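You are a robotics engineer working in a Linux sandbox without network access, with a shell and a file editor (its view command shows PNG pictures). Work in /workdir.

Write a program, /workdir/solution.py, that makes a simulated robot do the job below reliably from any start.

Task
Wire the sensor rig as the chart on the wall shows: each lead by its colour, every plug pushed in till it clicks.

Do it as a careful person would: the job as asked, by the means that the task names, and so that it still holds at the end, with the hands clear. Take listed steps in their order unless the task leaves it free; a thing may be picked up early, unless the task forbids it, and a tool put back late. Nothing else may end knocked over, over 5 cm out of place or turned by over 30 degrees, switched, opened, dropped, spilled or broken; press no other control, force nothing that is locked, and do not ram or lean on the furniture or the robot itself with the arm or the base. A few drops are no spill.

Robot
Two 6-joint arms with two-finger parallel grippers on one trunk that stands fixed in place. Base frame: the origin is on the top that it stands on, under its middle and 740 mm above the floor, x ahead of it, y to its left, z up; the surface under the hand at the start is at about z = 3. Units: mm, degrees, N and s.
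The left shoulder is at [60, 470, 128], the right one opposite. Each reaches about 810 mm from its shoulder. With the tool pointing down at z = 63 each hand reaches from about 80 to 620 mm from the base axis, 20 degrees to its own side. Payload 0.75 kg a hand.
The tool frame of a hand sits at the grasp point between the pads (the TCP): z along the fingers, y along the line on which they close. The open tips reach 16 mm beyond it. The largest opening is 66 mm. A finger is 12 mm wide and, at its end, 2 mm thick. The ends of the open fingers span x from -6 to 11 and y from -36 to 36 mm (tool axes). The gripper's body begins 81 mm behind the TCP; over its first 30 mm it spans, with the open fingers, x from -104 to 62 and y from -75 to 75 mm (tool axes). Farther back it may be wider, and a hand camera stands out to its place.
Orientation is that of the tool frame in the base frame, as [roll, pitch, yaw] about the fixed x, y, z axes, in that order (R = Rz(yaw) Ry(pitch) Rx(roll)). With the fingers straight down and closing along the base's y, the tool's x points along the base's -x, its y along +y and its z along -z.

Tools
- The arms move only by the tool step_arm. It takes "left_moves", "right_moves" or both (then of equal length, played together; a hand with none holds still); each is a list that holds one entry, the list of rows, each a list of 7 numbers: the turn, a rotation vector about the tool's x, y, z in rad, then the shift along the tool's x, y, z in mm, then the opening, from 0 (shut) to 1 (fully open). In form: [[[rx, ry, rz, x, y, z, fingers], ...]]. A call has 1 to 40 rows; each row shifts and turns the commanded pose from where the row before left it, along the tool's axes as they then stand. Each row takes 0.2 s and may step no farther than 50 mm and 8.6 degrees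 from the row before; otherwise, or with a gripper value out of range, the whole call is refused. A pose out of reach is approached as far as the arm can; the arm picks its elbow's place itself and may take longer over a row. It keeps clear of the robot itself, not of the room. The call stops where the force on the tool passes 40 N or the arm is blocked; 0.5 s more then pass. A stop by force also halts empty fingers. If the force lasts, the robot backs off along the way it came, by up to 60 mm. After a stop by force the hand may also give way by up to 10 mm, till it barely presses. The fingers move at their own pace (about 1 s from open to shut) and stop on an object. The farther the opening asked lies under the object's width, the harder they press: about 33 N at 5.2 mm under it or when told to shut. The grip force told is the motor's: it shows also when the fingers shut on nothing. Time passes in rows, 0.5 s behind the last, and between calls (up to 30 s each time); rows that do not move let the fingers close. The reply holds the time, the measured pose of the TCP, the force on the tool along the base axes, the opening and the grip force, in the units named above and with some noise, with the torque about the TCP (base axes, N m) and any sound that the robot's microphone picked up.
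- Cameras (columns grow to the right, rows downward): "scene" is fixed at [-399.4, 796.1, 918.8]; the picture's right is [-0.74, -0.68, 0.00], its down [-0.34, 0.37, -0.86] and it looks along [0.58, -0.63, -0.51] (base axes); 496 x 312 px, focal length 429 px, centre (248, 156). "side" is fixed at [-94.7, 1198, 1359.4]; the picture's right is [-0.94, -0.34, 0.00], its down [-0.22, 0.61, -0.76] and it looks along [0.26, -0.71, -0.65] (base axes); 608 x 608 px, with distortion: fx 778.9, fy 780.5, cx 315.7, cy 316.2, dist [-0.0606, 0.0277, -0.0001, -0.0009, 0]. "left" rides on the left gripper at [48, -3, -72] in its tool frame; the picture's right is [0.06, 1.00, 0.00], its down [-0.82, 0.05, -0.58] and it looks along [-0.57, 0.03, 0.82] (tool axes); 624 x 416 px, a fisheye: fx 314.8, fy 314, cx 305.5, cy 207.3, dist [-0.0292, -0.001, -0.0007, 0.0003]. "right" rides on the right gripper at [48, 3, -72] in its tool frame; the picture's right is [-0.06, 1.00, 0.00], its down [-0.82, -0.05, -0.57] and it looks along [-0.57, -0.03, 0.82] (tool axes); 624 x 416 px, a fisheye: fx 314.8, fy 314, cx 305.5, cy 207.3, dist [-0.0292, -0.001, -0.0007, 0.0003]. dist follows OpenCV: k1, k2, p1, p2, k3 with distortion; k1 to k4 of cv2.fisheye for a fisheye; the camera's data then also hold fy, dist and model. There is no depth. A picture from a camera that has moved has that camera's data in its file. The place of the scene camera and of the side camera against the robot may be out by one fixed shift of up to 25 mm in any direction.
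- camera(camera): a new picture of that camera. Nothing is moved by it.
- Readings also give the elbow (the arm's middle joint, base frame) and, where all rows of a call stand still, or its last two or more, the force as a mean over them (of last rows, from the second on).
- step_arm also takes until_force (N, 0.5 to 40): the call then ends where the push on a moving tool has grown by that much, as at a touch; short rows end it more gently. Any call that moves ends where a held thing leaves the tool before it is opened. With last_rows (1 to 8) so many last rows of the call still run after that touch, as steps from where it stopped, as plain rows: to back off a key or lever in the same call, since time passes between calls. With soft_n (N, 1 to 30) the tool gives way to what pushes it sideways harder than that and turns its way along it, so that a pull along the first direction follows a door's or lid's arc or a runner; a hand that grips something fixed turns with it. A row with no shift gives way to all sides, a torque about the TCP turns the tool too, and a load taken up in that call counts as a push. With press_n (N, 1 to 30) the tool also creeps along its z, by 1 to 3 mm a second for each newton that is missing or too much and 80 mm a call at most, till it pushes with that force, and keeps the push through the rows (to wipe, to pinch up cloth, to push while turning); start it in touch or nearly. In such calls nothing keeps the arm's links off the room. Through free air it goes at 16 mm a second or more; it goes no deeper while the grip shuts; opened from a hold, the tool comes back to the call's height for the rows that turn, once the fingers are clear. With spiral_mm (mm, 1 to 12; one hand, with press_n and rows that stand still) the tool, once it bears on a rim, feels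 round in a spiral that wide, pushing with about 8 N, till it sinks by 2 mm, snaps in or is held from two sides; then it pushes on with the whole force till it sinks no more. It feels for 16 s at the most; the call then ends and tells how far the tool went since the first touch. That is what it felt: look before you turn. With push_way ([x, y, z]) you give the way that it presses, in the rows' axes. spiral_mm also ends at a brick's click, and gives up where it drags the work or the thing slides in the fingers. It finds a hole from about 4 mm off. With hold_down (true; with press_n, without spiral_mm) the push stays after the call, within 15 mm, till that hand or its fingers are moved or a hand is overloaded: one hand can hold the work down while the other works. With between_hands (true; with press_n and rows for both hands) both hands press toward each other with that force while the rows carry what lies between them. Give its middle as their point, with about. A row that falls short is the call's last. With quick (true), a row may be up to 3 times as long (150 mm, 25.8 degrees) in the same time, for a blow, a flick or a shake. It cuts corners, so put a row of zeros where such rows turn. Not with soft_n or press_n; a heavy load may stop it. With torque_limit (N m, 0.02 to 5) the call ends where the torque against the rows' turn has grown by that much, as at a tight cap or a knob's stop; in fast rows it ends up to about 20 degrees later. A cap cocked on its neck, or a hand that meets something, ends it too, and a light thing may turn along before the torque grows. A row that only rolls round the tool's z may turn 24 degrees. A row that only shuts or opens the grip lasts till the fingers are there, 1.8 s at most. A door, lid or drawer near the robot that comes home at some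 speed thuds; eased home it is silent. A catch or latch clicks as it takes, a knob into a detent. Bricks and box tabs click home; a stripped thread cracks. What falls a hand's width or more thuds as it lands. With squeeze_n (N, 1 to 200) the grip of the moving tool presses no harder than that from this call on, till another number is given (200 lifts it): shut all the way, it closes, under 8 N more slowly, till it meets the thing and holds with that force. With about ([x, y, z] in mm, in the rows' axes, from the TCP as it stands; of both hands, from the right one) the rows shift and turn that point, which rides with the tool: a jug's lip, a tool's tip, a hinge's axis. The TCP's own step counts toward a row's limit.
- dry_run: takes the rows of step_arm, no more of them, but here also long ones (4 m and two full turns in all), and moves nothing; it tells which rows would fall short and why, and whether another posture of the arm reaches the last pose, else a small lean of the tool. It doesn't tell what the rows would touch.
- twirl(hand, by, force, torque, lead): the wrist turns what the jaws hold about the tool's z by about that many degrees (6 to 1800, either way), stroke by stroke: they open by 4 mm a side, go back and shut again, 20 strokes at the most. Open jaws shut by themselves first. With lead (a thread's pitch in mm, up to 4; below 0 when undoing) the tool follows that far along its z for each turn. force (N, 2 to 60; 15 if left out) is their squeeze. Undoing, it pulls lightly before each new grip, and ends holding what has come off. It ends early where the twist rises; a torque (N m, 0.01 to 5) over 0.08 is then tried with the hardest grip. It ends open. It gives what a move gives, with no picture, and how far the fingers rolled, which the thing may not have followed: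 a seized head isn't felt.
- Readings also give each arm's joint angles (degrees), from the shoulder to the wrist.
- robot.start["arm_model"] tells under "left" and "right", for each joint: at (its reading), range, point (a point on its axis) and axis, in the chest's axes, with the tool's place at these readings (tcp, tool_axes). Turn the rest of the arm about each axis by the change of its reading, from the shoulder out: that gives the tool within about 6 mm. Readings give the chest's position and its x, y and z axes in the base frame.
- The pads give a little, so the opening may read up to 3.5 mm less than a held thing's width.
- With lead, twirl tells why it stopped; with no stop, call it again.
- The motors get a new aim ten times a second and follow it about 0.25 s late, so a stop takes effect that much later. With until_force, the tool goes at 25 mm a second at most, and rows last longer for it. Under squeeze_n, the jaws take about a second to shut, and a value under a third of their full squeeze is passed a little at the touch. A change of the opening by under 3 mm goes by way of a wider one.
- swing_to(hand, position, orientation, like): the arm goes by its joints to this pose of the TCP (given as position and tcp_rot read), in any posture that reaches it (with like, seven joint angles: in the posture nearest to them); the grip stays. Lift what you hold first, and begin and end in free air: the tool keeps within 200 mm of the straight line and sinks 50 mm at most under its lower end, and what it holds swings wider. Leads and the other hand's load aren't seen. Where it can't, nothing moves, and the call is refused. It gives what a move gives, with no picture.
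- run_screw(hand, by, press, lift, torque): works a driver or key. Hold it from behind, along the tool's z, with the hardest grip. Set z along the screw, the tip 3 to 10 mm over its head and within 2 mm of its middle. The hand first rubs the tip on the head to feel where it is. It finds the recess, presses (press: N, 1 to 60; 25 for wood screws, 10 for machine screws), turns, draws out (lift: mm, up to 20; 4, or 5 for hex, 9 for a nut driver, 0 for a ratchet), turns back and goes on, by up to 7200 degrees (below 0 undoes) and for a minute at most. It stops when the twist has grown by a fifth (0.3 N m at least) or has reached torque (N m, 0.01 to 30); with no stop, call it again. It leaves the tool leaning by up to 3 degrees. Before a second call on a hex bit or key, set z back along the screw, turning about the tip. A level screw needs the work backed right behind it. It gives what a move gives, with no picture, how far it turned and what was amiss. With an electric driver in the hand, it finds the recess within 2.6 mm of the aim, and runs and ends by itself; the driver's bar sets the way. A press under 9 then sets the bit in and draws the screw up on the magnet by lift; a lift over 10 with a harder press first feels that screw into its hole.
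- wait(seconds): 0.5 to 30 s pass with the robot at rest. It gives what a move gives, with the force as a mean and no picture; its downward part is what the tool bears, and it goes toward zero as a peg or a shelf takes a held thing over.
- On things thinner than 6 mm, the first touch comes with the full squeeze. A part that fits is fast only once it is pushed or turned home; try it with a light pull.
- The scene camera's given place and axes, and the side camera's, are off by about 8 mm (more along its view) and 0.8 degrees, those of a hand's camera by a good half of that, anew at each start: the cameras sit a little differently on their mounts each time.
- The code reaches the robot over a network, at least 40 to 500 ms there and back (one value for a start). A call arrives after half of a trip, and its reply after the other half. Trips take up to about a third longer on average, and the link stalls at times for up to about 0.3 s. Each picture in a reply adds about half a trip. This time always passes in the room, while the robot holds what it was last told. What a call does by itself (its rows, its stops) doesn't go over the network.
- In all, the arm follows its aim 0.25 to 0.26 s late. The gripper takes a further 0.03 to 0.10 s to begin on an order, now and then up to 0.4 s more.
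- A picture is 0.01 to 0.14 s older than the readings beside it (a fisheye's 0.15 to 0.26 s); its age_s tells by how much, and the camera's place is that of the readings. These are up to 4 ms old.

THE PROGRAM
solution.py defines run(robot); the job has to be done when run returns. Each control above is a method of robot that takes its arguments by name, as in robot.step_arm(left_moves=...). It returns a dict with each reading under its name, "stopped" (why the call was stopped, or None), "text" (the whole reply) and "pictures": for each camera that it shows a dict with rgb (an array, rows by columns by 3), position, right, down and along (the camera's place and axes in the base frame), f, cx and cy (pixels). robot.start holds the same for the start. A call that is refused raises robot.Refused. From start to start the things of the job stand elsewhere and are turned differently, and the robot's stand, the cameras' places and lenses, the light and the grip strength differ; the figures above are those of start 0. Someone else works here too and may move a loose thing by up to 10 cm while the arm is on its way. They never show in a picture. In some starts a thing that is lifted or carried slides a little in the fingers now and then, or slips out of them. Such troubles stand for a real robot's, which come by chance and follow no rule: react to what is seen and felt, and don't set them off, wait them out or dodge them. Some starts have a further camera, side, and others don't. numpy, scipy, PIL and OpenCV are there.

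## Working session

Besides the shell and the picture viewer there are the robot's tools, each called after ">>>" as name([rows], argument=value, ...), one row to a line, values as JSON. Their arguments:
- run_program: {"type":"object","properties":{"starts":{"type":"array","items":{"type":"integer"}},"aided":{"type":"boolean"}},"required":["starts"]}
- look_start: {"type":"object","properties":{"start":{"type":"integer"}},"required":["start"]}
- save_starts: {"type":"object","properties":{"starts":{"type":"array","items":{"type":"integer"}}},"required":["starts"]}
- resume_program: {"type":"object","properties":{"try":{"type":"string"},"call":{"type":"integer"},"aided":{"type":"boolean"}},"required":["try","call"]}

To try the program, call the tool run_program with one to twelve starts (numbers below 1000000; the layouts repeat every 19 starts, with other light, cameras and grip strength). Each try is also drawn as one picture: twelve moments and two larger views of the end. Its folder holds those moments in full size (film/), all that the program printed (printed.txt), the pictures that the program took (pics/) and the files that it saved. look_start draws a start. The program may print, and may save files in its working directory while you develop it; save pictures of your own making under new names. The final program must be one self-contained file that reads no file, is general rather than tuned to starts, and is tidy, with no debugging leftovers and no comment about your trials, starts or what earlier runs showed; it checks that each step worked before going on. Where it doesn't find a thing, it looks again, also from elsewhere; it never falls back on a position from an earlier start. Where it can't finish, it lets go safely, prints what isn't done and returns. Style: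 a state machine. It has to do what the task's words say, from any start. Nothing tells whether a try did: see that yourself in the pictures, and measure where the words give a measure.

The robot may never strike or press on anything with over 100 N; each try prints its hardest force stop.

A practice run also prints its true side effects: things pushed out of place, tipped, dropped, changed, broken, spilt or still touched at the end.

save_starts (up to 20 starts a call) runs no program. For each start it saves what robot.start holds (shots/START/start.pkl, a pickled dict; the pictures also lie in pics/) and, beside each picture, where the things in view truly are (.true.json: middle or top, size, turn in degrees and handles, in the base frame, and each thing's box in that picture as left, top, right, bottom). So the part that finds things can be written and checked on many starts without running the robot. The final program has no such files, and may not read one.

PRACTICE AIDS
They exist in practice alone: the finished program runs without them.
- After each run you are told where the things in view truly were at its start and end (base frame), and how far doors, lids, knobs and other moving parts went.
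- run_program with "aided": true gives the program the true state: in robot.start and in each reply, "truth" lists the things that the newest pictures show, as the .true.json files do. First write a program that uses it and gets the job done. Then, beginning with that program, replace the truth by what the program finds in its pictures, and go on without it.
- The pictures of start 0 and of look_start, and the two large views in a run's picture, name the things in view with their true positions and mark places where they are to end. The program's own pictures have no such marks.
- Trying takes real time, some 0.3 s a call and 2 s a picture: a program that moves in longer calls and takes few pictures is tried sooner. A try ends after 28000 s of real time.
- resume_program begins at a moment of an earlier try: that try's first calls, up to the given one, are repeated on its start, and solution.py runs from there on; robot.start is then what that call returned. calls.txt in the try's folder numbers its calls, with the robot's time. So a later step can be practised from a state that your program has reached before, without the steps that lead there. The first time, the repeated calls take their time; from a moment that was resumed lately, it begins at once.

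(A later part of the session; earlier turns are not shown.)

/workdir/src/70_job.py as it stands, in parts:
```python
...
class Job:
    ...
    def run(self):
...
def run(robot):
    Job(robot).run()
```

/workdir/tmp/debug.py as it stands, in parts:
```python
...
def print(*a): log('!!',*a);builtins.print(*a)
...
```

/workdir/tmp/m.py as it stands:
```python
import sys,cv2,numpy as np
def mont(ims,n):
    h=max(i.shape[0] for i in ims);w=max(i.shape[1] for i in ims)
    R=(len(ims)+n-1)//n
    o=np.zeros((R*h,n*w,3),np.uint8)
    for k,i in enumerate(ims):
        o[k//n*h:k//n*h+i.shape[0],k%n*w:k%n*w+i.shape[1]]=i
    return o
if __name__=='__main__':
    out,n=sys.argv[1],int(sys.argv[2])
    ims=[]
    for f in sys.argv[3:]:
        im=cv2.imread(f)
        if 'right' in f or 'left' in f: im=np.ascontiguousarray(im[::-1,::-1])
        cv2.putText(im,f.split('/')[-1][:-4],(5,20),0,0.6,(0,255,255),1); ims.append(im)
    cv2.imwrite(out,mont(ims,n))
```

```bash
cd /workdir && cat tmp/s.py | head -40; cat tmp/debug.py; cat src/60_planning.py
```

```text
# condensed log view: s.py run...
import sys,glob,re
for r in sys.argv[1:]:
  for d in sorted(glob.glob(f'runs/{r}_*')):
    out=[];L=open(d+'/log.txt').read().splitlines();line=''
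    for l in L:
        w=l.split()
        if l.startswith('#trace'): continue
        if l.startswith('!!') or l.startswith('heard') or l.startswith('#'): line+=' <'+l.lstrip('! ')[:70]+'>';continue
        if l.startswith('  in socket'): line+=f' {w[2]}:{w[3].strip("(,")}';continue
        if len(w)<3: continue
        n=w[2]
        if n=='survey':
            out.append(line);m=re.search(r'survey (\w+) \[(.*?)\] (h\S+) -> (\d) (\w+) (.*)',l)
            line=f'{w[1]} '+(f'{m[1][0]}({",".join(str(round(float(x))) for x in m[2].split()[:2])}) {m[3]}>{m[4]} {m[5][0]} {m[6].replace("p32 r0 b0 ","")}' if m else 'survey')
        elif n=='approach': line+=' f'+w[-3]
        elif n=='take': line+=f' g{w[4]}'
        elif n in('line_up','push'):
            m=re.search(r'entry \[(.*?)\].* F (\d+)',l);line+=(f' P[{" ".join(m[1].split())}]F{m[2]}' if n=='push' else (lambda e:f' L{e}' if max(abs(e[1]),abs(e[2]))>1.2 else '')([float(x) for x in m[1].split()])) if m else ' '+n
        elif n in('find_rig','read_chart'): line+=f' {n} {w[1]}'
        else: line+=' '+n
    out.append(line);print('==',d);print('\n'.join(out))


import pickle,time,builtins
np.set_printoptions(precision=1,suppress=True,linewidth=200)
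LOG=open('log.txt','w')
def log(*a): builtins.print(*a,file=LOG,flush=True)
def print(*a): log('!!',*a);builtins.print(*a)
REC=[];JOB=[]
def _wrap(name):
    f=getattr(Job,name)
    def g(self):
        JOB[:]=[self]
        try: return f(self)
        finally:
            a=self.arm;x=''
            if name=='survey' and not self.grasp and self.plug: x=f'{self.plug.colour} {self.plug.pose.p} h0 -> {self.socket} none no grasp'
            if name=='survey' and self.grasp and self.socket not in self.filled: G=self.grasp;x=f'{self.plug.colour} {self.plug.pose.p} h{heading(self.plug.pose.R[:,0])/DEG:.0f} -> {self.socket} {G.arm.side} p{G.pitch/DEG:.0f} r{G.roll/DEG:.0f} b{G.backward:d} c{G.cost:.1f}'
            if name=='approach': x=f'{self.plug.pose.p} tilt {self.plug.pose.R[2,0]/DEG:.0f} fit {self.plug.fit:.2f} clutter {self.plug.clutter:.2f}'
            if name=='take': x=f'gap {a.gap} hold {self.hold and self.hold.p}'
            if name in('line_up','push') and self.hold is not None and getattr(self,'axes',None) is not None: x=f'entry {self.entry()} bias {self.bias} hold {self.hold.p} pitch {np.arcsin(a.pose.R[0,2])/DEG:.0f} roll {np.arcsin(self.axes[2,1])/DEG:.0f} F {getattr(a,"peak",0):.0f}'
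            if name=='push': log('#trace',' '.join('%.0f,%.1f,%.1f'%tuple(e) for e in TR));TR.clear();log('#trace lean',*LT,'grip',a.reply[a.side+'_grip_force']);LT.clear()
            if name=='read_chart': x=str(self.wiring)
            if name in('find_rig','prepare_left_arm'): x=str([r['located'] for r in REC])+str(self.calibration.x[:3])
            if name not in('release',): log(f'{a.reply["clock"]:.0f}s pic{len(REC)}',name,x)
    g.__name__=name
    setattr(Job,name,g)
for n in 'find_rig read_chart prepare_left_arm survey pull_out approach take line_up push release lay_down press_home inspect recover let_go'.split(): _wrap(n)
_pp=plan_pull
def plan_pull(*a):
    r=_pp(*a);log('# pull',r[0].side,r[1].p.round(),r[2].round());return r
_ot=order_tasks
def order_tasks(plugs,wiring,filled,crossings):
    if crossings: log('#',' '.join(sorted(a[0]+'<'+b[0] for a,b in crossings)))
    return _ot(plugs,wiring,filled,crossings)
_lower=Job.lower
def lower(self,tool,back=0):
    _lower(self,tool,back);e=tool.R.T@(self.arm.pose.p-tool.p)
    if back or np.abs(e).max()>2.5: log('# back',back,'gap',round(self.arm.opening*66),'err',e)
Job.lower=lower
_edge=Arm.edge;TR=[]
def edge(self,goal,gain=.5):
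    _edge(self,goal,gain);j=JOB[0]
    if j.hold is not None and j.axes is not None and abs(j.entry()[0])<32 and abs(j.entry()[2])<9: TR.append(j.entry())
Arm.edge=edge
_lean=Arm.lean;LT=[]
def lean(self,force,steer):
    if force.any(): self.peak=force[0]
    _lean(self,force,steer);j=JOB[0]
    if j.hold is not None and force.any(): LT.append('%.0f:%.1f,%.1f,%.1f|%.0f,%.0f,%.0f'%(force[0],*j.entry(),*self.force))
Arm.lean=lean
_read=Arm._read
def read(self,r):
    if r.get('heard') and r['heard']!='snap': log('heard',r['heard'],r['clock'])
    return _read(self,r)
Arm._read=read
_fis=find_in_socket
def find_in_socket(view,colour,socket):
    p=_fis(view,colour,socket);log('  in socket',socket,p and (np.round(p.pose.p[0]+SEATED_RIM,1).item(),round(float(p.fit),2)));return p
_look=Arm.look
def look(self,filled=(),match=0,hold=None):
    cam=self.robot.camera
    class Spy:
        def camera(s,**k):
            s.r=cam(**k);return s.r
    robot=self.robot;self.robot=spy=Spy()
    try: v=_look(self,filled,match,hold)
    finally: self.robot=robot
    REC.append(dict(pic={k:x for k,x in spy.r['pictures'][self.side].items() if k!='rgb'},truth=spy.r.get('truth'),side=self.side,q=self.q,gap=self.gap,filled=tuple(filled),match=match,pose=(v.pose.p,v.pose.R),tool=(v.tool.p,v.tool.R),located=v.located,hold=hold and (hold.p,hold.R)))
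    return v
Arm.look=look
def run(robot):
    try: Job(robot).run()
    finally:
        import resource;log('#trace rss',resource.getrusage(resource.RUSAGE_SELF).ru_maxrss//1024,'cpu',round(time.process_time()))
        for r in REC: r['pic']={k:x for k,x in r['pic'].items() if k!='rgb'}
        pickle.dump(REC,open('rec.pkl','wb'))
# ---------------------------------------------------------------- planning

PITCH = 32 * DEG
GRASP_GAP = 26.0
PINCH_GAP = 32.0
CARRY_Z = 76.0
RELAY_COST = 12.0
# The right arm faces the rig; the left one only helps out with plugs beyond its reach.
ARM_COST = {"right": 0.0, "left": 8.0}


def hand_points():
    """Points on the fingers, the gripper's body and its two cameras, in the tool frame."""
    sections = ((16.5, -2.5, 7.7, 1.5), (-10, -7, 14, 9.5), (-38, -12, 21, 35), (-70, -17, 28, 42))
    fingers = [(x, sign * (0.5 * GRASP_GAP + y), z) for z, far, near, thickness in sections
               for x in (far, near) for y in (0, thickness) for sign in (-1, 1)]
    blocks = (((-30, 30), (-75, -25, 25, 75), (-81, -140)), ((-104, -60), (-25, 25), (-81, -130)),
              ((35, 62), (-15, 15), (-60, -95)))
    return np.array(fingers + [point for block in blocks for point in itertools.product(*block)], float)


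HAND_POINTS = hand_points()


def collides(tool, filled):
    """Whether the hand would touch the bench, the rig, the tools beside it, the wall or a plug that is in."""
    x, y, z = tool.apply(HAND_POINTS).T
    hit = (z < MAT_Z + 10) & (HAND_POINTS[:, 2] < -20) | (x > WALL_X - 15)
    hit |= (np.abs(y) < RIG_EDGE) & (x > -4) & (z < 102)
    hit |= (y > RIG_EDGE + 65) & (z < np.where(x < -200, 130, 45))
    hit |= (np.abs(np.abs(y) - 195) < 80) & (x > 12) & (z < 176)
    for socket in filled:
        hit |= (x > -48) & (np.hypot(y - SOCKETS[socket, 1], z - SOCKETS[socket, 2]) < 11)
    return bool(hit.any())


def can_come_down(tool, filled):
    """Whether the hand gets there from above, without turning its back on the rig."""
    return tool.R[1, 1] > np.cos(110 * DEG) and not any(collides(tool.shifted(h * Z), filled) for h in range(0, 61, 12))


def centred(hold):
    """The hold once the closing fingers have brought the round plug to their middle plane."""
    ahead, left = unit(hold.R[:, 0] * (X + Z)), np.sign(hold.R[1, 1]) * Y
    return Pose(hold.p * (X + Z), np.column_stack([ahead, left, np.cross(ahead, left)]))


def make_hold(pitch, roll=0.0, backward=False, along=GRIP_AT, depth=6.0):
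    """A plug's pose in the tool frame, with the fingertips reaching depth mm past its axis."""
    R = attitude(0, pitch)
    tip = np.array([-5, 0, 0.45 * GRASP_GAP * abs(np.sin(roll)) - depth])
    tool = Pose(along * X, turn(np.pi * backward * Z) @ turn(roll * X)) @ Pose(tip - R @ TIP_NEAR, R)
    return tool.inverse()


def grasp_pose(plug_pose, hold):
    """The tool's pose for a hold, kept off the mat."""
    tool = plug_pose @ hold.inverse()
    lowest = tool.apply(HAND_POINTS)[:, 2].min()
    return tool.shifted(max(0, MAT_Z + 1.2 - lowest) * Z)


def plug_at_socket(socket, distance, R):
    """A plug's pose with its nose that far in front of a socket."""
    return Pose(SOCKETS[socket] - distance * X - NOSE_REACH * R[:, 0], R)


def plan_insertion(arm, hold, socket, filled):
    """The cost and the plug's axes for the best way to push it in with this hold."""
    best = np.inf, None
    for roll in sorted(range(-35, 36, 7), key=abs):
        cost = abs(roll) / 14
        if cost >= best[0]:
            break
        R = turn(roll * DEG * X)
        tool = plug_at_socket(socket, SEATED_RIM - NOSE_REACH, R) @ hold.inverse()
        if tool.R[0, 0] < 0 and not collides(tool, filled):
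            best = min(best, (cost + arm.strain(tool), R), key=lambda option: option[0])
    return best


@dataclass
class Grasp:
    """How an arm takes a plug; backward is with the plug's nose towards the wrist."""
    arm: Arm
    pitch: float
    roll: float
    backward: bool
    cost: float

    def hold(self, **options):
        return make_hold(self.pitch, self.roll, self.backward, **options)


def plan_grasp(arms, plug, socket, filled):
    """The best way to take a plug: one that serves to push it in, else one to lay it down anew."""
    options = [Grasp(arm, pitch * DEG, roll * DEG, backward,
                     abs(pitch - PITCH / DEG) / 6 + abs(roll) / 4 + ARM_COST[arm.side] + RELAY_COST * backward)
               for arm in arms for pitch in (32, 27, 22, 37, 42, 10, 0, -15) for roll in (0, -7, 7, -14, 14)
               for backward in (False, True)]
    best = None
    for grasp in sorted(options, key=lambda option: option.cost):
        if best and grasp.cost >= best.cost:
            break
        tool = grasp_pose(plug.pose, grasp.hold())
        if not can_come_down(tool, filled):
            continue
        grasp.cost += grasp.arm.strain(tool)
        if np.isfinite(grasp.cost) and not grasp.backward:
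            grasp.cost += min(RELAY_COST, plan_insertion(grasp.arm, centred(grasp.hold()), socket, filled)[0])
        if grasp.cost < (best.cost if best else np.inf):
            best = grasp
    return best


def clutter(view, plug_pose):
    """The share of the ground right beside a plug on which leads show."""
    points = np.array([[(GRIP_AT + x, y, -4.5) for x in range(-8, 9, 2)] for y in (-19, -16, -13, -10, 10, 13, 16, 19)])
    return float(leads_at([view], plug_pose.apply(points)).mean())


def backward_of(tool):
    """The level direction in which the hand backs away from its fingertips."""
    return np.cross(Z, unit(tool.R[:, 1] * (X + Y)))


def plan_side_view(arm, tool, filled, side):
    """A pose high over a grasp and to one side of it, so that the heights of plug and leads show."""
    back = backward_of(tool)
    for aside in (45 * side, -45 * side, 0):
        pose = Pose(tool.p + 110 * Z + 25 * back + aside * np.cross(Z, back), attitude(heading(-back), 8 * DEG))
        if not collides(pose, filled) and arm.strain(pose) < 1:
            return pose
    return tool.shifted(95 * Z)


class Way(NamedTuple):
    """The tool's pose at a plug, the fingers' gap, and how far behind that pose they come down."""
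    tool: Pose
    gap: float
    back: int


def ways_in(grasp, plug, views, filled):
    """Ways to get the fingers round a plug, those on which no lead lies under the fingertips first."""
    ways = []
    for along, gap, back in itertools.product((0, 5, -3), (GRASP_GAP, 22), (0, 12, 24, 36, 48)):
        tool = grasp_pose(plug.pose, grasp.hold(along=GRIP_AT + along))
        landing = tool.shifted(back * backward_of(tool))
        if not can_come_down(landing, filled):
            continue
        tips = landing.apply(np.array([(x, sign * y, TIP_NEAR[2]) for x in (-5, -1, 3, 7, 11) for sign in (-1, 1)
                                       for y in np.linspace(10.5, 0.5 * gap + 3, 3)]))
        heights = np.arange(0, 51, 5.0)
        blocked = leads_at(views, tips + heights[:, None, None] * Z, unseen=True).mean(1)
        bother = back / 300 + 0.1 * (back > 0) + abs(along) / 60 + 0.05 * (gap < GRASP_GAP)
        ways.append((blocked @ np.where(heights > 5, 1, 0.3) + bother, Way(tool, gap, back)))
    return [way for _, way in sorted(ways, key=lambda option: option[0])]


def plan_pull(arms, plug, views, filled, anchors):
    """An arm, a pose for pinching the plug's lead clear of the others, and the shift that draws the plug there.

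    anchors holds the socket of the lead's other end, if that is in; the lead must stay slack.
    """
    column = np.array([[(x, y, z) for x in range(-12, 13, 4) for y in range(-20, 21, 4)] for z in range(5, 56, 5)])
    options = []
    for place in trace_lead(views, plug):
        ground = Pose(place.p * (X + Y), place.R)
        shift = (place.p - plug.point(GRIP_AT)) * (X + Y) - max(0, place.p[0] + 80) * X
        crossed = [leads_at(views, ground.apply(column) + share * shift, other_colours(plug.colour)).mean()
                   for share in (0, 0.33, 0.67, 1)]
        slack = LEAD_LENGTH - np.linalg.norm(place.p - plug.point(-PLUG_TAIL))
        if crossed[0] > 0.005 or any(np.linalg.norm(place.p + shift - SOCKETS[s]) > slack for s in anchors):
            continue
        after = Plug(plug.colour, plug.pose.shifted(shift))
        cost = 20 * sum(crossed) + 2 * is_overhung(views, after) + abs(np.linalg.norm(shift) - 60) / 40
        options += [(cost + abs(pitch - 10) / 40 + ARM_COST[arm.side], arm, place, pitch, backward, shift)
                    for arm in arms for pitch in (10, 30, -10) for backward in (False, True)]
    for _, arm, place, pitch, backward, shift in sorted(options, key=lambda option: option[0]):
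        tool = grasp_pose(place, make_hold(pitch * DEG, backward=backward, along=0, depth=10))
        if all(can_come_down(pose, filled) and np.isfinite(arm.strain(pose)) for pose in (tool, tool.shifted(shift))):
            return arm, tool, shift
    raise Setback("there is no room to take the plug or its lead")


def lead_course(ends):
    """Points along the likely course of a lead between two plugs' poses, seen from above."""
    (a, b), (back_a, back_b) = [end.apply(-PLUG_TAIL * X)[:2] for end in ends], [-end.R[:2, 0] for end in ends]
    t, pull = np.linspace(0, 1, 61)[:, None], np.arange(40, 300, 10.0)[:, None, None]
    courses = ((1 - t) ** 3 * a + 3 * (1 - t) ** 2 * t * (a + pull * back_a)
               + 3 * (1 - t) * t ** 2 * (b + pull * back_b) + t ** 3 * b)
    lengths = np.linalg.norm(np.diff(courses, axis=1), axis=2).sum(1)
    return courses[np.abs(lengths - LEAD_LENGTH).argmin()]


def order_tasks(plugs, wiring, filled, crossings):
    """Rates each pair of a plug's number and a socket as the next task, by how far leads will then be in the way.

    A lead under a loose one should wait, or it carries that one off.
    """
    plugs = [Plug(plug.colour, plug.pose) for plug in plugs]

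    @functools.cache
    def hanging(colour, moved):
        """The course of a lead that has an end in a socket, and how much each point of it hinders."""
        sockets = [s for s in (*filled, *dict(moved).values()) if wiring[s] == colour]
        ends = [Pose(SOCKETS[s] - SEATED_RIM * X, np.eye(3)) for s in sockets]
        ends += [plug.pose for n, plug in enumerate(plugs) if plug.colour == colour and n not in dict(moved)]
        course = lead_course(ends[:2] if len(ends) > 1 else [ends[0], ends[0].shifted(-100 * X)])
        course = course if len(sockets) == 2 else course[:45]
        return course, 4 + 8 * np.exp(-((course[:, 0] + 40) / 60) ** 2)

    @functools.cache
    def hindrance(colour, moved, n, socket):
        if not moved and all(wiring[s] != colour for s in filled):
            return 0.0
        course, weight = hanging(colour, moved)
        at_plug, at_socket = [np.max(weight * np.exp(-np.sum((course - place[:2]) ** 2, axis=1) / 32 ** 2))
                              for place in (plugs[n].point(GRIP_AT - 8), SOCKETS[socket] - 65 * X)]
        return at_plug + 0.5 * at_socket * (colour != plugs[n].colour)

    @functools.cache
    def travel(n, socket):
        """Long ways cost, and so does twisting the lead over itself."""
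        plug, y = plugs[n], SOCKETS[socket, 1]
        twisted = any((mate.pose.p[1] - plug.pose.p[1]) * (SOCKETS[s, 1] - y) < 0 for mate in plugs for s in wiring
                      if mate.colour == wiring[s] == plug.colour and s not in filled)
        return ((plug.pose.p[1] - y) / 200) ** 2 + 1.5 * twisted

    def costs(done):
        moved = {colour: frozenset(task for task in done if wiring[task[1]] == colour) for colour in HUES}
        ends_in = Counter(wiring[s] for s in (*filled, *dict(done).values()))
        half_done = {colour for colour in HUES if ends_in[colour] == 1}
        buried = {lower for lower, upper in crossings if ends_in[upper] < 2}
        return {(n, socket): sum(hindrance(colour, moved[colour], n, socket) for colour in HUES) + travel(n, socket)
                + 9 * (plug.colour in buried) + 0.7 * len(half_done - {plug.colour}) + rest(done | {(n, socket)})
                for n, plug in enumerate(plugs) if n not in dict(done) for socket in wiring
                if wiring[socket] == plug.colour and socket not in filled and socket not in dict(done).values()}

    @functools.cache
    def rest(done):
        return min(costs(done).values(), default=0.0)

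    return costs(frozenset())


def plan_lay_down(arm, hold, socket, filled, views):
    """A free place on the mat where the held plug can be laid so that it is easy to take again."""
    now = arm.pose @ hold
    options = []
    for x, y, yaw in itertools.product((-90, -120, -150), range(-220, 221, 20), range(-90, 91, 30)):
        pose = Pose(np.array([x, y, LYING_Z]), turn(yaw * DEG * Z))
        around = np.array([[(u, v, -4.5) for u in range(-35, 21, 5)] for v in range(-21, 22, 3)])
        crowding = max(leads_at([view], pose.apply(around)).mean() for view in views)
        under_lead = any(abs(y - SOCKETS[s, 1]) < 25 for s in filled)
        distance = np.linalg.norm(pose.p - now.p) + 0.5 * abs(y - SOCKETS[socket, 1])
        options.append((30 * crowding + 2 * under_lead + abs(yaw) / 20 + distance / 80 + 3 * (y > 190), pose))
    for _, pose in sorted(options, key=lambda option: option[0]):
        tool = grasp_pose(pose, hold)
        if can_come_down(tool, filled) and np.isfinite(arm.strain(tool)):
            return tool
    return None
```

```bash
cd /workdir && grep -v '^#trace' runs/029_start106/log.txt | cut -c1-200 | head -150
```

```text
19s pic5 find_rig [True, True, True, True, True][ 484.  -198.2   -0.5]
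25s pic7 read_chart {2: 'blue', 4: 'green', 3: 'yellow', 5: 'orange', 1: 'blue', 7: 'green', 0: 'yellow', 6: 'orange'}
39s pic11 prepare_left_arm [True, True, True, True, True, True, True, True, True, True, True][ 479.6 -192.3   -1.4]
# g<o g<y o<g y<g
58s pic15 survey green [ -98.2 -106.6   10.3] h9 -> 7 right p32 r0 b0 c0.0
64s pic17 approach [ -99.3 -106.5   11.6] tilt -1 fit 0.94 clutter 0.00
75s pic18 take gap 13.9 hold [-10.4   0.   22. ]
88s pic19 line_up entry [-3.  -0.  -0.4] bias [ 0.1  0.3 -0. ] hold [-10.   -0.   23.3] pitch 30 roll 0 F 0
104s pic19 push entry [10.3  0.   3.8] bias [ 0.1  0.3 -0. ] hold [-10.   -0.   23.3] pitch 31 roll 0 F 26
# g<o o<g y<g
121s pic23 survey green [-91.8 -19.5  10.2] h20 -> 4 right p32 r0 b0 c0.0
127s pic25 approach [-93.  -19.9  11.4] tilt -1 fit 0.94 clutter 0.00
139s pic26 take gap 13.2 hold [-11.1   0.1  21.2]
151s pic27 line_up entry [-3.7  0.3  0.5] bias [-0.1  0.2 -0.2] hold [-11.    0.1  21.1] pitch 32 roll 0 F 26
164s pic27 push entry [ 8.8 -0.3  1.5] bias [-0.1  0.2 -0.2] hold [-11.    0.1  21.1] pitch 32 roll 0 F 20
182s pic31 survey blue [-68.4 119.9  10.7] h15 -> 2 right p32 r0 b0 c0.0
187s pic33 approach [-69.2 119.7  11.7] tilt -1 fit 0.93 clutter 0.00
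199s pic34 take gap 13.8 hold [-9.4 -0.1 22.3]
211s pic35 line_up entry [-3.  -0.2  0.4] bias [ 0.1  0.  -0.1] hold [-8.9 -0.1 21.5] pitch 33 roll 0 F 20
224s pic35 push entry [ 9.6 -0.7  1.6] bias [ 0.1  0.  -0.1] hold [-8.9 -0.1 21.5] pitch 34 roll 0 F 18
# y<b
240s pic39 survey blue [-90.9 204.   10.5] h15 -> 1 right p32 r0 b0 c0.0
246s pic41 approach [-91.9 203.6  11.2] tilt -1 fit 0.94 clutter 0.00
257s pic42 take gap 13.2 hold [-10.7  -0.1  20.9]
269s pic43 line_up entry [-2.2 -0.   0.4] bias [ 0.1 -0.2 -0.4] hold [-10.7  -0.1  21.5] pitch 29 roll 0 F 18
282s pic43 push entry [10.2 -1.   0.7] bias [ 0.1 -0.2 -0.4] hold [-10.7  -0.1  21.5] pitch 30 roll 0 F 18
298s pic47 survey yellow [-206.5   83.5   10.6] h50 -> 0 right p32 r0 b0 c1.6
304s pic49 approach [-208.7   83.3   12.5] tilt -1 fit 0.94 clutter 0.00
316s pic50 take gap 14.0 hold [-12.7  -0.1  21.6]
334s pic51 line_up entry [-1.  -1.8 -0.7] bias [ 0.   0.5 -0.5] hold [-12.6  -0.2  21.6] pitch 32 roll 14 F 18
347s pic51 push entry [10.2 -1.3  1.3] bias [ 0.   0.5 -0.5] hold [-12.6  -0.2  21.6] pitch 32 roll 14 F 16
363s pic55 survey orange [-105.4 -280.3   11.3] h-72 -> 6 right p32 r0 b0 c0.0
370s pic57 approach [-107.2 -281.9   13. ] tilt 1 fit 0.96 clutter 0.00
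381s pic58 take gap 13.4 hold [-8.6 -0.1 19.6]
395s pic59 line_up entry [-3.2  0.1 -0.6] bias [ 0.2  0.5 -0.2] hold [-8.8 -0.2 20. ] pitch 31 roll 0 F 16
410s pic59 push entry [10.  -0.3  1.9] bias [ 0.2  0.5 -0.2] hold [-8.8 -0.2 20. ] pitch 32 roll 0 F 23
427s pic63 survey orange [ -63.9 -194.4   10.9] h-61 -> 5 right p37 r0 b0 c0.8
433s pic65 approach [ -65.6 -193.5   13.1] tilt -13 fit 0.84 clutter 0.00
440s pic67 pull_out 
!! pull_out: there is no room to take the plug or its lead
442s pic67 recover 
442s pic67 let_go 
454s pic71 survey orange [-108.5 -121.4   10.5] h139 -> 5 right p32 r0 b1 c12.0
460s pic73 approach [-108.5 -121.4   10.5] tilt 0 fit 0.58 clutter 0.00
!! approach: the plug is not where it was seen
462s pic73 recover 
464s pic73 let_go 
476s pic77 survey yellow [-78.4 -14.3  10.3] h33 -> 3 right p27 r0 b0 c0.8
481s pic79 approach [-82.3 -14.2  13.6] tilt -11 fit 0.74 clutter 0.00
488s pic81 pull_out 
!! pull_out: there is no room to take the plug or its lead
489s pic81 recover 
489s pic81 let_go 
500s pic85 survey orange [ -63.4 -194.3   10.7] h-60 -> 5 right p37 r0 b0 c0.8
506s pic87 approach [ -65.3 -193.8   12.7] tilt -12 fit 0.72 clutter 0.00
517s pic87 take gap 0.1 hold [-5.8 -0.  19. ]
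!! take: stopped in row 4 (right hand): the held thing left the tool; the commanded pose is now the measured one
518s pic87 recover 
522s pic87 let_go 
522s pic87 survey orange [ -65.3 -193.8   12.7] h-52 -> 5 right p32 r0 b0 c0.0
  in socket 1 (1.3, 0.79)
  in socket 0 (0.3, 0.94)
  in socket 2 (0.1, 0.96)
  in socket 4 (-0.9, 0.71)
  in socket 3 None
  in socket 4 (-1.0, 0.96)
  in socket 3 None
  in socket 5 None
  in socket 7 (-0.6, 0.94)
  in socket 6 (-1.0, 0.96)
  in socket 5 None
  in socket 7 (-0.2, 0.94)
  in socket 6 (-0.3, 0.96)
  in socket 2 (0.2, 0.81)
  in socket 4 (-0.6, 0.96)
  in socket 3 None
  in socket 5 None
  in socket 2 (0.7, 0.94)
  in socket 1 (1.4, 0.89)
  in socket 0 (0.7, 0.96)
540s pic94 inspect 
552s pic98 survey orange [-122.  -114.2   10.5] h134 -> 5 right p32 r0 b1 c12.0
557s pic100 approach [-122.  -114.2   10.5] tilt -1 fit 0.63 clutter 0.08
!! approach: the plug is not where it was seen
560s pic100 recover 
562s pic100 let_go 
573s pic104 survey yellow [-77.1 -11.6  10.2] h29 -> 3 right p32 r0 b0 c0.3
578s pic106 approach [-81.2 -11.3  13.3] tilt -11 fit 0.76 clutter 0.00
# back 12 gap 26 err [2.7 0.2 0.6]
594s pic107 take gap 13.1 hold [-12.2  -0.3  20.2]
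594s pic107 line_up entry [-82.  -36.3  18.3] bias [ 0.2  0.5 -0.2] hold [-12.2  -0.3  20.2] pitch 21 roll 0 F 23
heard pop 599.0
604s pic107 lay_down 
608s pic107 let_go 
608s pic107 survey yellow [-81.2 -11.3  13.3] h21 -> 3 right p32 r0 b0 c0.0
  in socket 1 (1.1, 0.88)
  in socket 0 (0.4, 0.96)
  in socket 2 (0.1, 0.96)
  in socket 4 None
  in socket 3 None
  in socket 4 None
  in socket 3 None
  in socket 5 None
  in socket 7 (-0.7, 0.94)
  in socket 6 (-0.9, 0.96)
  in socket 5 None
  in socket 7 (-0.3, 0.96)
  in socket 6 (-0.2, 0.96)
  in socket 2 (0.5, 0.83)
  in socket 4 None
  in socket 3 None
  in socket 5 None
623s pic113 inspect 
# g<o g<y o<g y<g
635s pic117 survey green [-33.6  51.    9.7] h15 -> 4 right p42 r-14 b0 c5.2
640s pic119 approach [-36.3  51.2  11.7] tilt -5 fit 0.94 clutter 0.00
# back 0 gap 26 err [-4.1  0.5 -2.1]
652s pic120 take gap 13.0 hold [-11.   -0.   19.4]
665s pic121 line_up entry [-3.   0.5 -0.8] bias [-0.1 -0.  -0.4] hold [-11.4  -0.1  19.3] pitch 28 roll 0 F 23
679s pic121 push entry [ 9.2 -0.6  2.7] bias [-0.1 -0.  -0.4] hold [-11.4  -0.1  19.3] pitch 29 roll 0 F 23
696s pic125 survey yellow [-83.2  36.   10.7] h28 -> 3 right p32 r0 b0 c0.0
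701s pic127 approach [-89.7  34.8  14. ] tilt -17 fit 0.91 clutter 0.00
712s pic128 take gap 13.2 hold [-14.3  -0.3  20.8]
725s pic129 line_up entry [-2.9 -0.5  0.2] bias [ 0.   0.1 -0.2] hold [-13.7  -0.2  20.2] pitch 31 roll 0 F 23
738s pic129 push entry [10.2 -1.   2.1] bias [ 0.   0.1 -0.2] hold [-13.7  -0.2  20.2] pitch 31 roll 0 F 20
748s pic131 survey orange [ -45.8 -185.    10.7] h-40 -> 5 right p37 r0 b0 c0.8
754s pic133 approach [ -45.9 -188.    11. ] tilt -1 fit 0.68 clutter 0.00
761s pic135 pull_out 
!! pull_out: there is no room to take the plug or its lead
763s pic135 recover 
763s pic135 let_go 
769s pic137 survey orange [ -45.8 -184.9   10.7] h-40 -> 5 right p37 r0 b0 c0.8
774s pic139 approach [ -45.4 -185.3    9.8] tilt 0 fit 0.81 clutter 0.00
# back 36 gap 22 err [ 2.9  2.3 -1.8]
790s pic139 take gap 2.5 hold None
!! take: the fingers closed to 2.5 mm, which is not a plug's width
792s pic139 recover 
796s pic139 let_go 
799s pic140 survey orange [-106.9 -159.    10.5] h131 -> 5 right p32 r0 b1 c12.0
805s pic142 approach [-106.9 -159.    10.5] tilt 0 fit 0.61 clutter 0.31
!! approach: the plug is not where it was seen
806s pic142 recover 
808s pic142 let_go 
811s pic143 survey orange [-109.  -156.8   10.3] h129 -> 5 right p32 r0 b1 c12.0
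817s pic145 approach [-109.  -156.8   10.3] tilt -1 fit 0.62 clutter 0.26
!! approach: the plug is not where it was seen
819s pic145 recover 
821s pic145 let_go 
824s pic146 survey orange [-109.2 -155.9   10.3] h129 -> 5 right p32 r0 b1 c12.0
830s pic148 approach [-109.2 -155.9   10.3] tilt -1 fit 0.67 clutter 0.25
```

```bash
cd /workdir && grep -v '^#trace' runs/029_start106/log.txt | grep -v 'in socket' | cut -c1-160 | tail -n +112; cat tmp/p.sh; bash tmp/p.sh 029_start106 3 55 63 64 65 66 70
```

```text
824s pic146 survey orange [-109.2 -155.9   10.3] h129 -> 5 right p32 r0 b1 c12.0
830s pic148 approach [-109.2 -155.9   10.3] tilt -1 fit 0.67 clutter 0.25
838s pic150 pull_out 
!! pull_out: there is no room to take the plug or its lead
840s pic150 recover 
840s pic150 let_go 
843s pic151 survey orange [ -25.  -171.8   10.2] h0 -> 5 none no grasp
# pull right [-148. -142.   37.] [-108.   25.    0.]
864s pic153 pull_out 
868s pic153 let_go 
heard pop 871.0
871s pic154 survey orange [ -42.4 -122.5   10.3] h27 -> 5 right p27 r-7 b0 c2.6
877s pic156 approach [ -42.4 -122.5   10.3] tilt -0 fit 0.85 clutter 0.38
!! approach: the plug is not where it was seen
879s pic156 recover 
881s pic156 let_go 
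881s pic156 survey orange [ -42.4 -122.5   10.3] h27 -> 5 right p27 r-7 b0 c2.6
899s pic163 inspect 
920s pic164 press_home 
936s pic168 survey orange [-158.3 -101.9   10.7] h-72 -> 5 right p32 r0 b0 c0.0
942s pic170 approach [-144.6 -109.9   10.7] tilt -0 fit 0.84 clutter 0.00
# back 24 gap 26 err [-0.2  0.1 -1. ]
964s pic171 take gap 15.2 hold [-7.9  1.6 23.5]
964s pic171 line_up entry [-150.1  -28.2   25.8] bias [ 0.   0.1 -0.2] hold [-7.9  1.6 23.5] pitch 18 roll 0 F 20
# back 0 gap 0 err [-6.9 -1.1 -3.8]
976s pic171 lay_down 
980s pic171 let_go 
982s pic172 survey orange [-97.  -91.   10.4] h-36 -> 5 right p32 r0 b0 c0.0
988s pic174 approach [-97.8 -89.9  11.5] tilt -2 fit 0.93 clutter 0.00
999s pic175 take gap 13.4 hold [-9.6  0.1 20.7]
1012s pic176 line_up entry [-4.2  0.3 -0.4] bias [-0.1  0.2 -0.7] hold [-9.4  0.  20.4] pitch 32 roll 0 F 20
1028s pic176 push entry [ 9.  -0.   2.2] bias [-0.1  0.2 -0.7] hold [-9.4  0.  20.4] pitch 33 roll 0 F 26
1036s pic177 survey orange [ -51.1 -206.7   10.3] h-19 -> 6 right p32 r0 b0 c0.0
1043s pic179 approach [ -51.5 -208.7   10.8] tilt -1 fit 0.94 clutter 0.00
1049s pic181 pull_out 
!! pull_out: there is no room to take the plug or its lead
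1051s pic181 recover 
1051s pic181 let_go 
1054s pic182 survey orange [ -50.9 -206.6   10.5] h-19 -> 6 right p32 r0 b0 c0.0
1061s pic184 approach [ -52.9 -208.4    6.4] tilt -3 fit 0.96 clutter 0.00
# back 12 gap 26 err [ 3.1 -0.9 -0.2]
1072s pic184 take gap 10.3 hold None
!! take: the fingers closed to 10.3 mm, which is not a plug's width
1074s pic184 recover 
1077s pic184 let_go 
1080s pic185 survey orange [ -39.  -220.9   10.3] h-28 -> 6 right p32 r0 b0 c0.0
1087s pic187 approach [ -40.2 -219.8   11.3] tilt -1 fit 0.96 clutter 0.00
1094s pic189 pull_out 
!! pull_out: there is no room to take the plug or its lead
1096s pic189 recover 
1096s pic189 let_go 
1099s pic190 survey orange [ -38.9 -221.    10.2] h-28 -> 6 right p32 r0 b0 c0.0
1105s pic192 approach [ -39.8 -219.7   11.1] tilt -1 fit 0.96 clutter 0.00
1117s pic193 take gap 13.7 hold [-6.8  0.  18.8]
1130s pic194 line_up entry [-3.  -0.1  0.3] bias [ 0.2  0.2 -0.2] hold [-6.6 -0.1 18.6] pitch 33 roll 0 F 26
1144s pic194 push entry [ 9.4 -0.2  2. ] bias [ 0.2  0.2 -0.2] hold [-6.6 -0.1 18.6] pitch 33 roll 0 F 23
1147s pic194 survey 
1161s pic198 inspect 
1181s pic199 press_home 
1184s pic199 survey 
1202s pic204 inspect 
1223s pic205 press_home 
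1227s pic205 survey 
1238s pic209 inspect 
1258s pic210 press_home 
1262s pic210 survey 
1274s pic214 inspect 
!! The rig is wired as the chart shows.
# usage: p.sh run ncols idx...   (1-based 'pic' numbers of the log)
r=$1;n=$2;shift;shift;F=()
for i in "$@"; do F+=($(ls runs/${r}*/pics/*.png | grep -v '/000_' | sed -n ${i}p)); done
python3 tmp/m.py tmp/a.png $n "${F[@]}"
```

View /workdir/tmp/a.png

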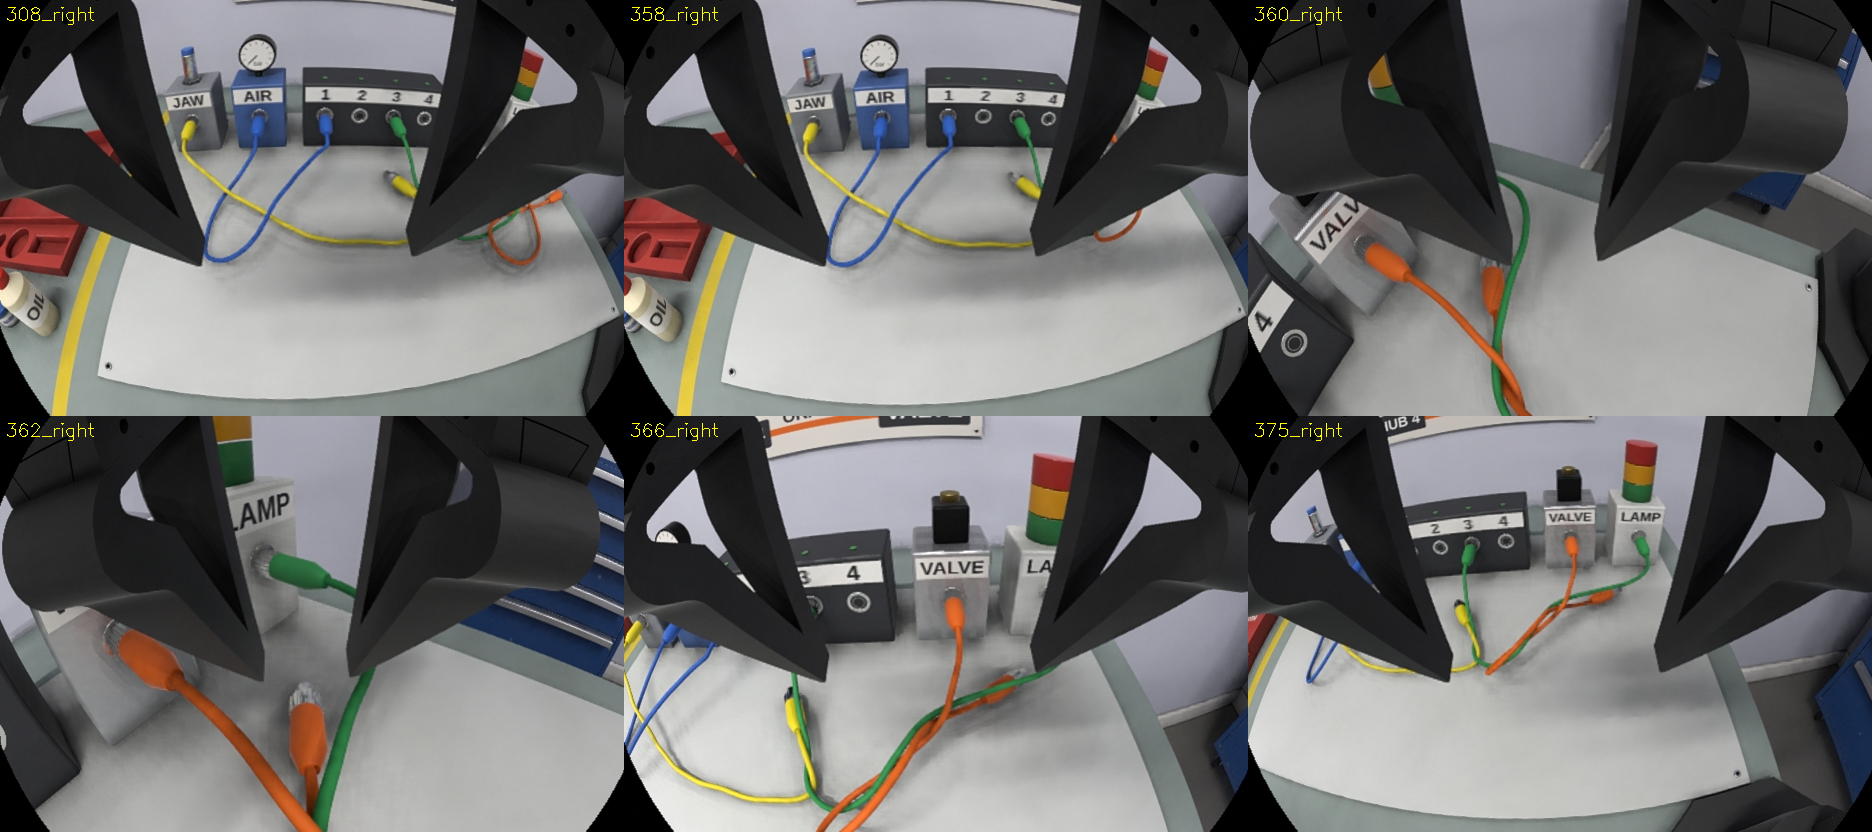

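```bash
cd /workdir && ls -d runs/*start106 runs/*start380011 runs/*start30 runs/*start11 2>/dev/null; python3 tmp/s.py 028 2>/dev/null | cut -c1-330 | grep -A22 '380011' | head -40; echo; python3 - <<'E'
import subprocess
o=subprocess.run('python3 tmp/s.py 029',shell=True,capture_output=True,text=True).stdout
for blk in o.split('== '):
    if '380011' in blk[:40] or '950017' in blk[:40] or 'start108' in blk[:40]or 'start25' in blk[:40]: print('\n'.join(l[:300] for l in blk.splitlines()))
E
grep rss runs/029*/log.txt
```

```text
runs/017_start30
runs/019_start30
runs/021_start30
runs/024_start106
runs/027_start380011
runs/028_start380011
runs/029_start106
runs/029_start380011
== runs/028_start380011
 find_rig pic5 read_chart pic6 prepare_left_arm <# g<o g<y o<g y<g>
pic14 b(-68,120) h15>2 r c0.0 f0.94 g13.6 P[8.4 0.1 0.5]F18 <# g<o g<y o<g y<b y<g>
pic22 b(-91,204) h15>1 r c0.0 f0.96 g13.3 P[10.5 -0.9 1.5]F20 <# g<o g<y o<g y<g>
pic30 g(-98,-107) h9>7 r c0.0 f0.94 g13.5 P[9.9 0.2 3.1]F23 <# g<o o<g y<g>
pic38 g(-94,-22) h15>4 r c0.0 f0.94 g12.8 P[9. -0.3 1.8]F23
pic46 y(-212,86) h26>0 r c1.0 f0.94 g14.0 P[8.9 -1.6 2.1]F18
pic54 o(-103,-281) h-70>6 r c0.0 f0.74 g13.0 P[8.8 -0.4 2.2]F23 <# y<o>
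pic62 o(-66,-196) h-60>5 r p37 r0 b0 c0.8 f0.90 <# back 0 gap 22 err [-2.5 -0.1 -0.4]> g13.3 P[10.5 0.3 2.8]F26
pic67 y(-74,-3) h20>3 r c0.0 f0.77 <# back 12 gap 26 err [ 3.  -0.7  1.5]> g13.4 L[-75.2, -30.9, 20.0] <heard pop 590.9> lay_down let_go
pic70 y(-77,-3) h19>3 r c0.0 1:1.7 0:-0.3 2:-1.0 4:None 3:None 4:None 3:None 5:-0.5 7:-0.1 6:-1.2 2:-1.0 4:None 3:None 5:-0.1 2:-0.7 1:2.3 0:0.1 inspect <# g<y>
pic80 y(-116,31) h3>3 r c0.0 f0.94 g13.1 P[9.4 0.1 1.5]F20
pic87 g(-9,-11) h0>4 n no grasp pull_out <pull_out: there is no room to take the plug or its lead> recover let_go
pic92 g(-8,-10) h0>4 n no grasp <# pull right [-105.    9.   64.] [-74.  13.   0.]> pull_out let_go
pic95 g(-82,50) h58>4 r c0.0 f0.84 g13.4 P[9.7 -0. 2.4]F26
pic99 survey 1:1.6 0:-0.1 2:-0.8 4:0.5 3:-0.9 4:0.1 3:-1.1 5:-0.2 7:-0.1 6:-1.3 inspect press_home
pic104 survey 1:1.5 0:-0.5 2:-1.0 4:0.6 3:-0.8 4:0.1 3:-1.0 5:-0.4 7:0.1 6:0.1 inspect <The rig is wired as the chart shows.>
== runs/028_start76004
 find_rig pic5 read_chart pic6 prepare_left_arm
pic14 o(-75,-169) h-25>5 r c0.0 f0.86 g13.9 P[8.9 -0.5 1.2]F20 <# g<o>
pic22 o(-113,-248) h-30>6 r c0.0 f0.96 g13.1 P[9.6 -0.6 1.7]F23
pic30 g(-131,-30) h-19>4 r c0.0 f0.94 g13.9 P[8.6 -0.1 1.2]F20 <# y<g>
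pic38 g(-159,-132) h-55>7 r c0.0 f0.95 g13.2 <push: no click with the nose 1 mm in> P[-47. 1.7 26.6]F8 P[11.4 0.1 2.7]F23

runs/029_start108
 find_rig pic5 read_chart pic7 prepare_left_arm <# b<y>
pic15 y(-167,49) h-0>3 r c0.0 f0.94 g14.1 P[9. -0.9 1.3]F18 <# b<y g<y>
pic23 o(-83,-155) h-1>5 r c0.0 f0.94 g14.0 P[8.4 -0.5 1.7]F18 <# b<y g<o g<y>
pic31 o(-86,-242) h-21>6 r c0.0 f0.94 g13.3 P[9.4 -0.7 2.5]F26 <# b<y g<y>
pic39 y(-165,137) h35>0 r c1.0 f0.94 g13.1 P[8.2 -0.6 -0.4]F16
pic47 g(-142,-18) h-21>4 r c0.0 f0.94 g13.9 P[9.3 -0.8 2.3]F20
pic55 b(-73,160) h26>2 r c0.0 f0.94 g13.7 P[8.2 -1. 0.4]F18 <# g<b>
pic63 b(-111,238) h26>1 r c0.0 f0.94 pull_out <pull_out: there is no room to take the plug or its lead> recover let_go <# g<b>
pic71 b(-111,238) h26>1 r c0.0 f0.94 g13.2 P[10.7 -0.9 2.1]F20
pic77 g(-172,-96) h-21>7 r c0.0 f0.86 <# pull right [-237.  -56.   22.] [-51.  35.  -0.]> pull_out let_go
pic82 g(-272,-114) h-88>7 r c0.0 f0.78 g12.9 P[9.8 -0.6 3.2]F26
pic86 survey 1:1.5 0:-0.4 2:-0.2 4:0.1 3:0.3 4:0.2 3:0.5 5:-0.1 7:0.5 6:0.7 2:0.3 1:2.3 0:-0.7 inspect <The rig is wired as the chart shows.>
runs/029_start25
 find_rig pic5 read_chart pic6 prepare_left_arm <# g<o y<g>
pic14 o(-71,-71) h4>5 r c0.0 f0.94 g13.9 P[9.7 -0.6 2.7]F20 <# g<o y<g y<o>
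pic22 b(-102,87) h-30>2 r c0.0 f0.94 g14.2 P[8.7 -0.7 0.5]F16 <# g<o y<g y<o>
pic30 b(-58,162) h-17>1 r c0.0 f0.94 g13.3 P[10.8 -0.9 1.5]F18 <# g<o y<g y<o>
pic38 o(-64,-159) h5>6 r c0.8 f0.94 g13.3 P[10.5 -0.3 2.4]F26 <# y<g>
pic46 g(-114,-110) h-2>7 r c0.0 f0.94 g13.9 P[10.2 0.7 3.3]F23 <# y<g>
pic54 g(-111,-23) h11>4 r c0.0 f0.96 g13.3 <push: no click with the nose 1 mm in> P[-48.3 -3.2 24.7]F8 P[10.8 -0.4 2.]F23
pic61 y(-184,14) h-0>0 r c0.9 f0.94 g13.8 P[10. -0.9 0.8]F16
pic66 y(-188,-50) h-84>3 r c0.0 f0.94 g13.3 P[9.4 -1. 1.8]F20
pic70 survey 1:1.1 0:0.7 2:-0.6 4:0.8 3:-0.5 4:0.5 3:None 5:0.1 7:0.1 6:0.5 2:-0.7 1:1.6 0:0.9 inspect <The rig is wired as the chart shows.>
runs/029_start380011
 find_rig pic5 read_chart pic6 prepare_left_arm <# g<o g<y o<g y<g>
pic14 g(-98,-106) h9>7 r c0.0 f0.94 g13.9 P[9.8 0.5 3.3]F26 <# g<o o<g y<g>
pic22 b(-68,120) h15>2 r c0.0 f0.94 g13.3 P[9.4 -0.4 1.9]F20 <# g<o o<g y<b y<g>
pic30 b(-91,204) h15>1 r c0.0 f0.94 g13.1 P[8.8 -0.4 1.4]F20 <# g<o o<g y<g>
pic38 g(-92,-19) h21>4 r c0.0 f0.94 g12.9 P[10.6 -0.3 3.1]F26
pic46 y(-211,83) h42>0 r c1.0 f0.94 g13.0 <push: stopped in row 4 (right hand): the arm was blocked; the commande> P[10.8 -1.3 1.3]F23
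pic54 o(-109,-283) h-76>6 r c0.0 f0.94 g13.2 P[9.2 -0.8 3.3]F26
pic62 o(-110,-115) h128>5 r p32 r0 b1 c12.0 f0.57 <approach: the plug is not where it was seen> recover let_go
pic68 o(-50,-190) h-55>5 r c0.0 f0.75 <# back 0 gap 26 err [-2.6  0.9 -2. ]> g0.1 <take: the fingers closed to 0.1 mm, which is not a plug's width> recover let_go
pic74 y(-76,-10) h28>3 r c0.2 f0.73 pull_out <pull_out: there is no room to take the plug or its lead> recover let_go
pic82 y(-75,-10) h31>3 r c0.5 f0.81 <# back 12 gap 26 err [2.6 0.5 0.1]> g13.6 L[-81.3, -35.9, 17.9] <heard pop 630.1> <# back 0 gap 0 err [ 6.7  7.4 -5.5]> lay_down let_go
pic85 y(-80,-10) h22>3 r c0.0 1:0.3 0:0.3 2:-0.5 4:None 3:None 4:None 3:None 5:None 7:-1.0 6:-1.5 5:None 7:-5.9 6:-1.1 2:-0.7 4:None 3:None 5:None 2:0.2 1:0.5 0:0.2 inspect press_home <# g<o g<y o<g y<g>
pic97 g(-31,27) h8>4 r c0.0 f0.94 g12.9 P[9.4 -1. 2.4]F23
pic110 o(-107,-137) h136>5 r p32 r0 b1 c12.0 f0.63 <approach: the plug is not where it was seen> recover let_go
pic121 o(-31,-165) h0>5 n no grasp <# pull right [-145. -125.   30.] [-101.   34.    0.]> pull_out let_go <# y<o>
pic132 o(-106,-91) h14>5 r c0.0 f0.96 g13.6 P[8.7 -0.1 2.3]F20
pic145 y(40,326) h0>3 n no grasp pull_out <pull_out: there is no room to take the plug or its lead> recover let_go
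pic156 y(-96,321) h1>3 r p32 r14 b0 c4.4 f0.54 <approach: the plug is not where it was seen> recover let_go
pic162 y(-70,-27) h159>3 r p32 r0 b1 c12.0 f0.61 g0.1 <take: the fingers closed to 0.1 mm, which is not a plug's width> recover let_go
pic165 y(-81,34) h31>3 r c0.0 f0.94 g13.3 P[9.8 -0.9 2.6]F23
pic169 survey 1:0.6 0:0.0 2:-0.6 4:-0.1 3:0.1 4:-0.5 3:0.5 5:-0.7 7:-1.1 6:-0.0 inspect <The rig is wired as the chart shows.>
runs/029_start950017
 find_rig pic5 read_chart pic8 prepare_left_arm
pic16 o(-56,-177) h-24>5 r c0.0 f0.94 g13.7 P[10.1 -0.5 3.5]F26 <# g<o>
pic24 o(-92,-256) h-30>6 r c0.0 f0.94 g13.1 P[10.9 -0.5 3.1]F26
pic32 g(-122,-101) h-34>7 r c0.0 f0.94 g13.8 P[9.9 0.7 3.9]F20
pic40 g(-71,-27) h14>4 r c0.0 f0.94 g13.1 P[10.9 -0.6 2.9]F26
pic48 y(-152,34) h-29>3 r c0.0 f0.96 g13.9 P[9. -0.9 3.4]F20
pic56 y(-101,122) h14>0 r p37 r0 b0 c2.3 f0.94 g13.2 <push: stopped in row 3 (right hand): the arm was blocked; the commande> P[9.7 -1.8 2.3]F23
pic61 b(-203,177) h-1>2 r c0.0 f0.76 g14.1 P[8.5 -0.3 2.5]F18
pic66 b(-200,263) h68>1 r c0.0 f0.93 g13.3 P[10.9 -0.9 1.9]F23
pic70 survey 1:1.4 0:-0.1 2:0.3 4:0.5 3:-0.0 4:0.2 3:-0.6 5:-0.3 7:0.3 6:-0.0 inspect <The rig is wired as the chart shows.>
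runs/029_start106/log.txt:#trace rss 305 cpu 87
runs/029_start108/log.txt:#trace rss 299 cpu 37
runs/029_start25/log.txt:#trace rss 251 cpu 30
runs/029_start380011/log.txt:#trace rss 366 cpu 70
runs/029_start950017/log.txt:#trace rss 254 cpu 30
```

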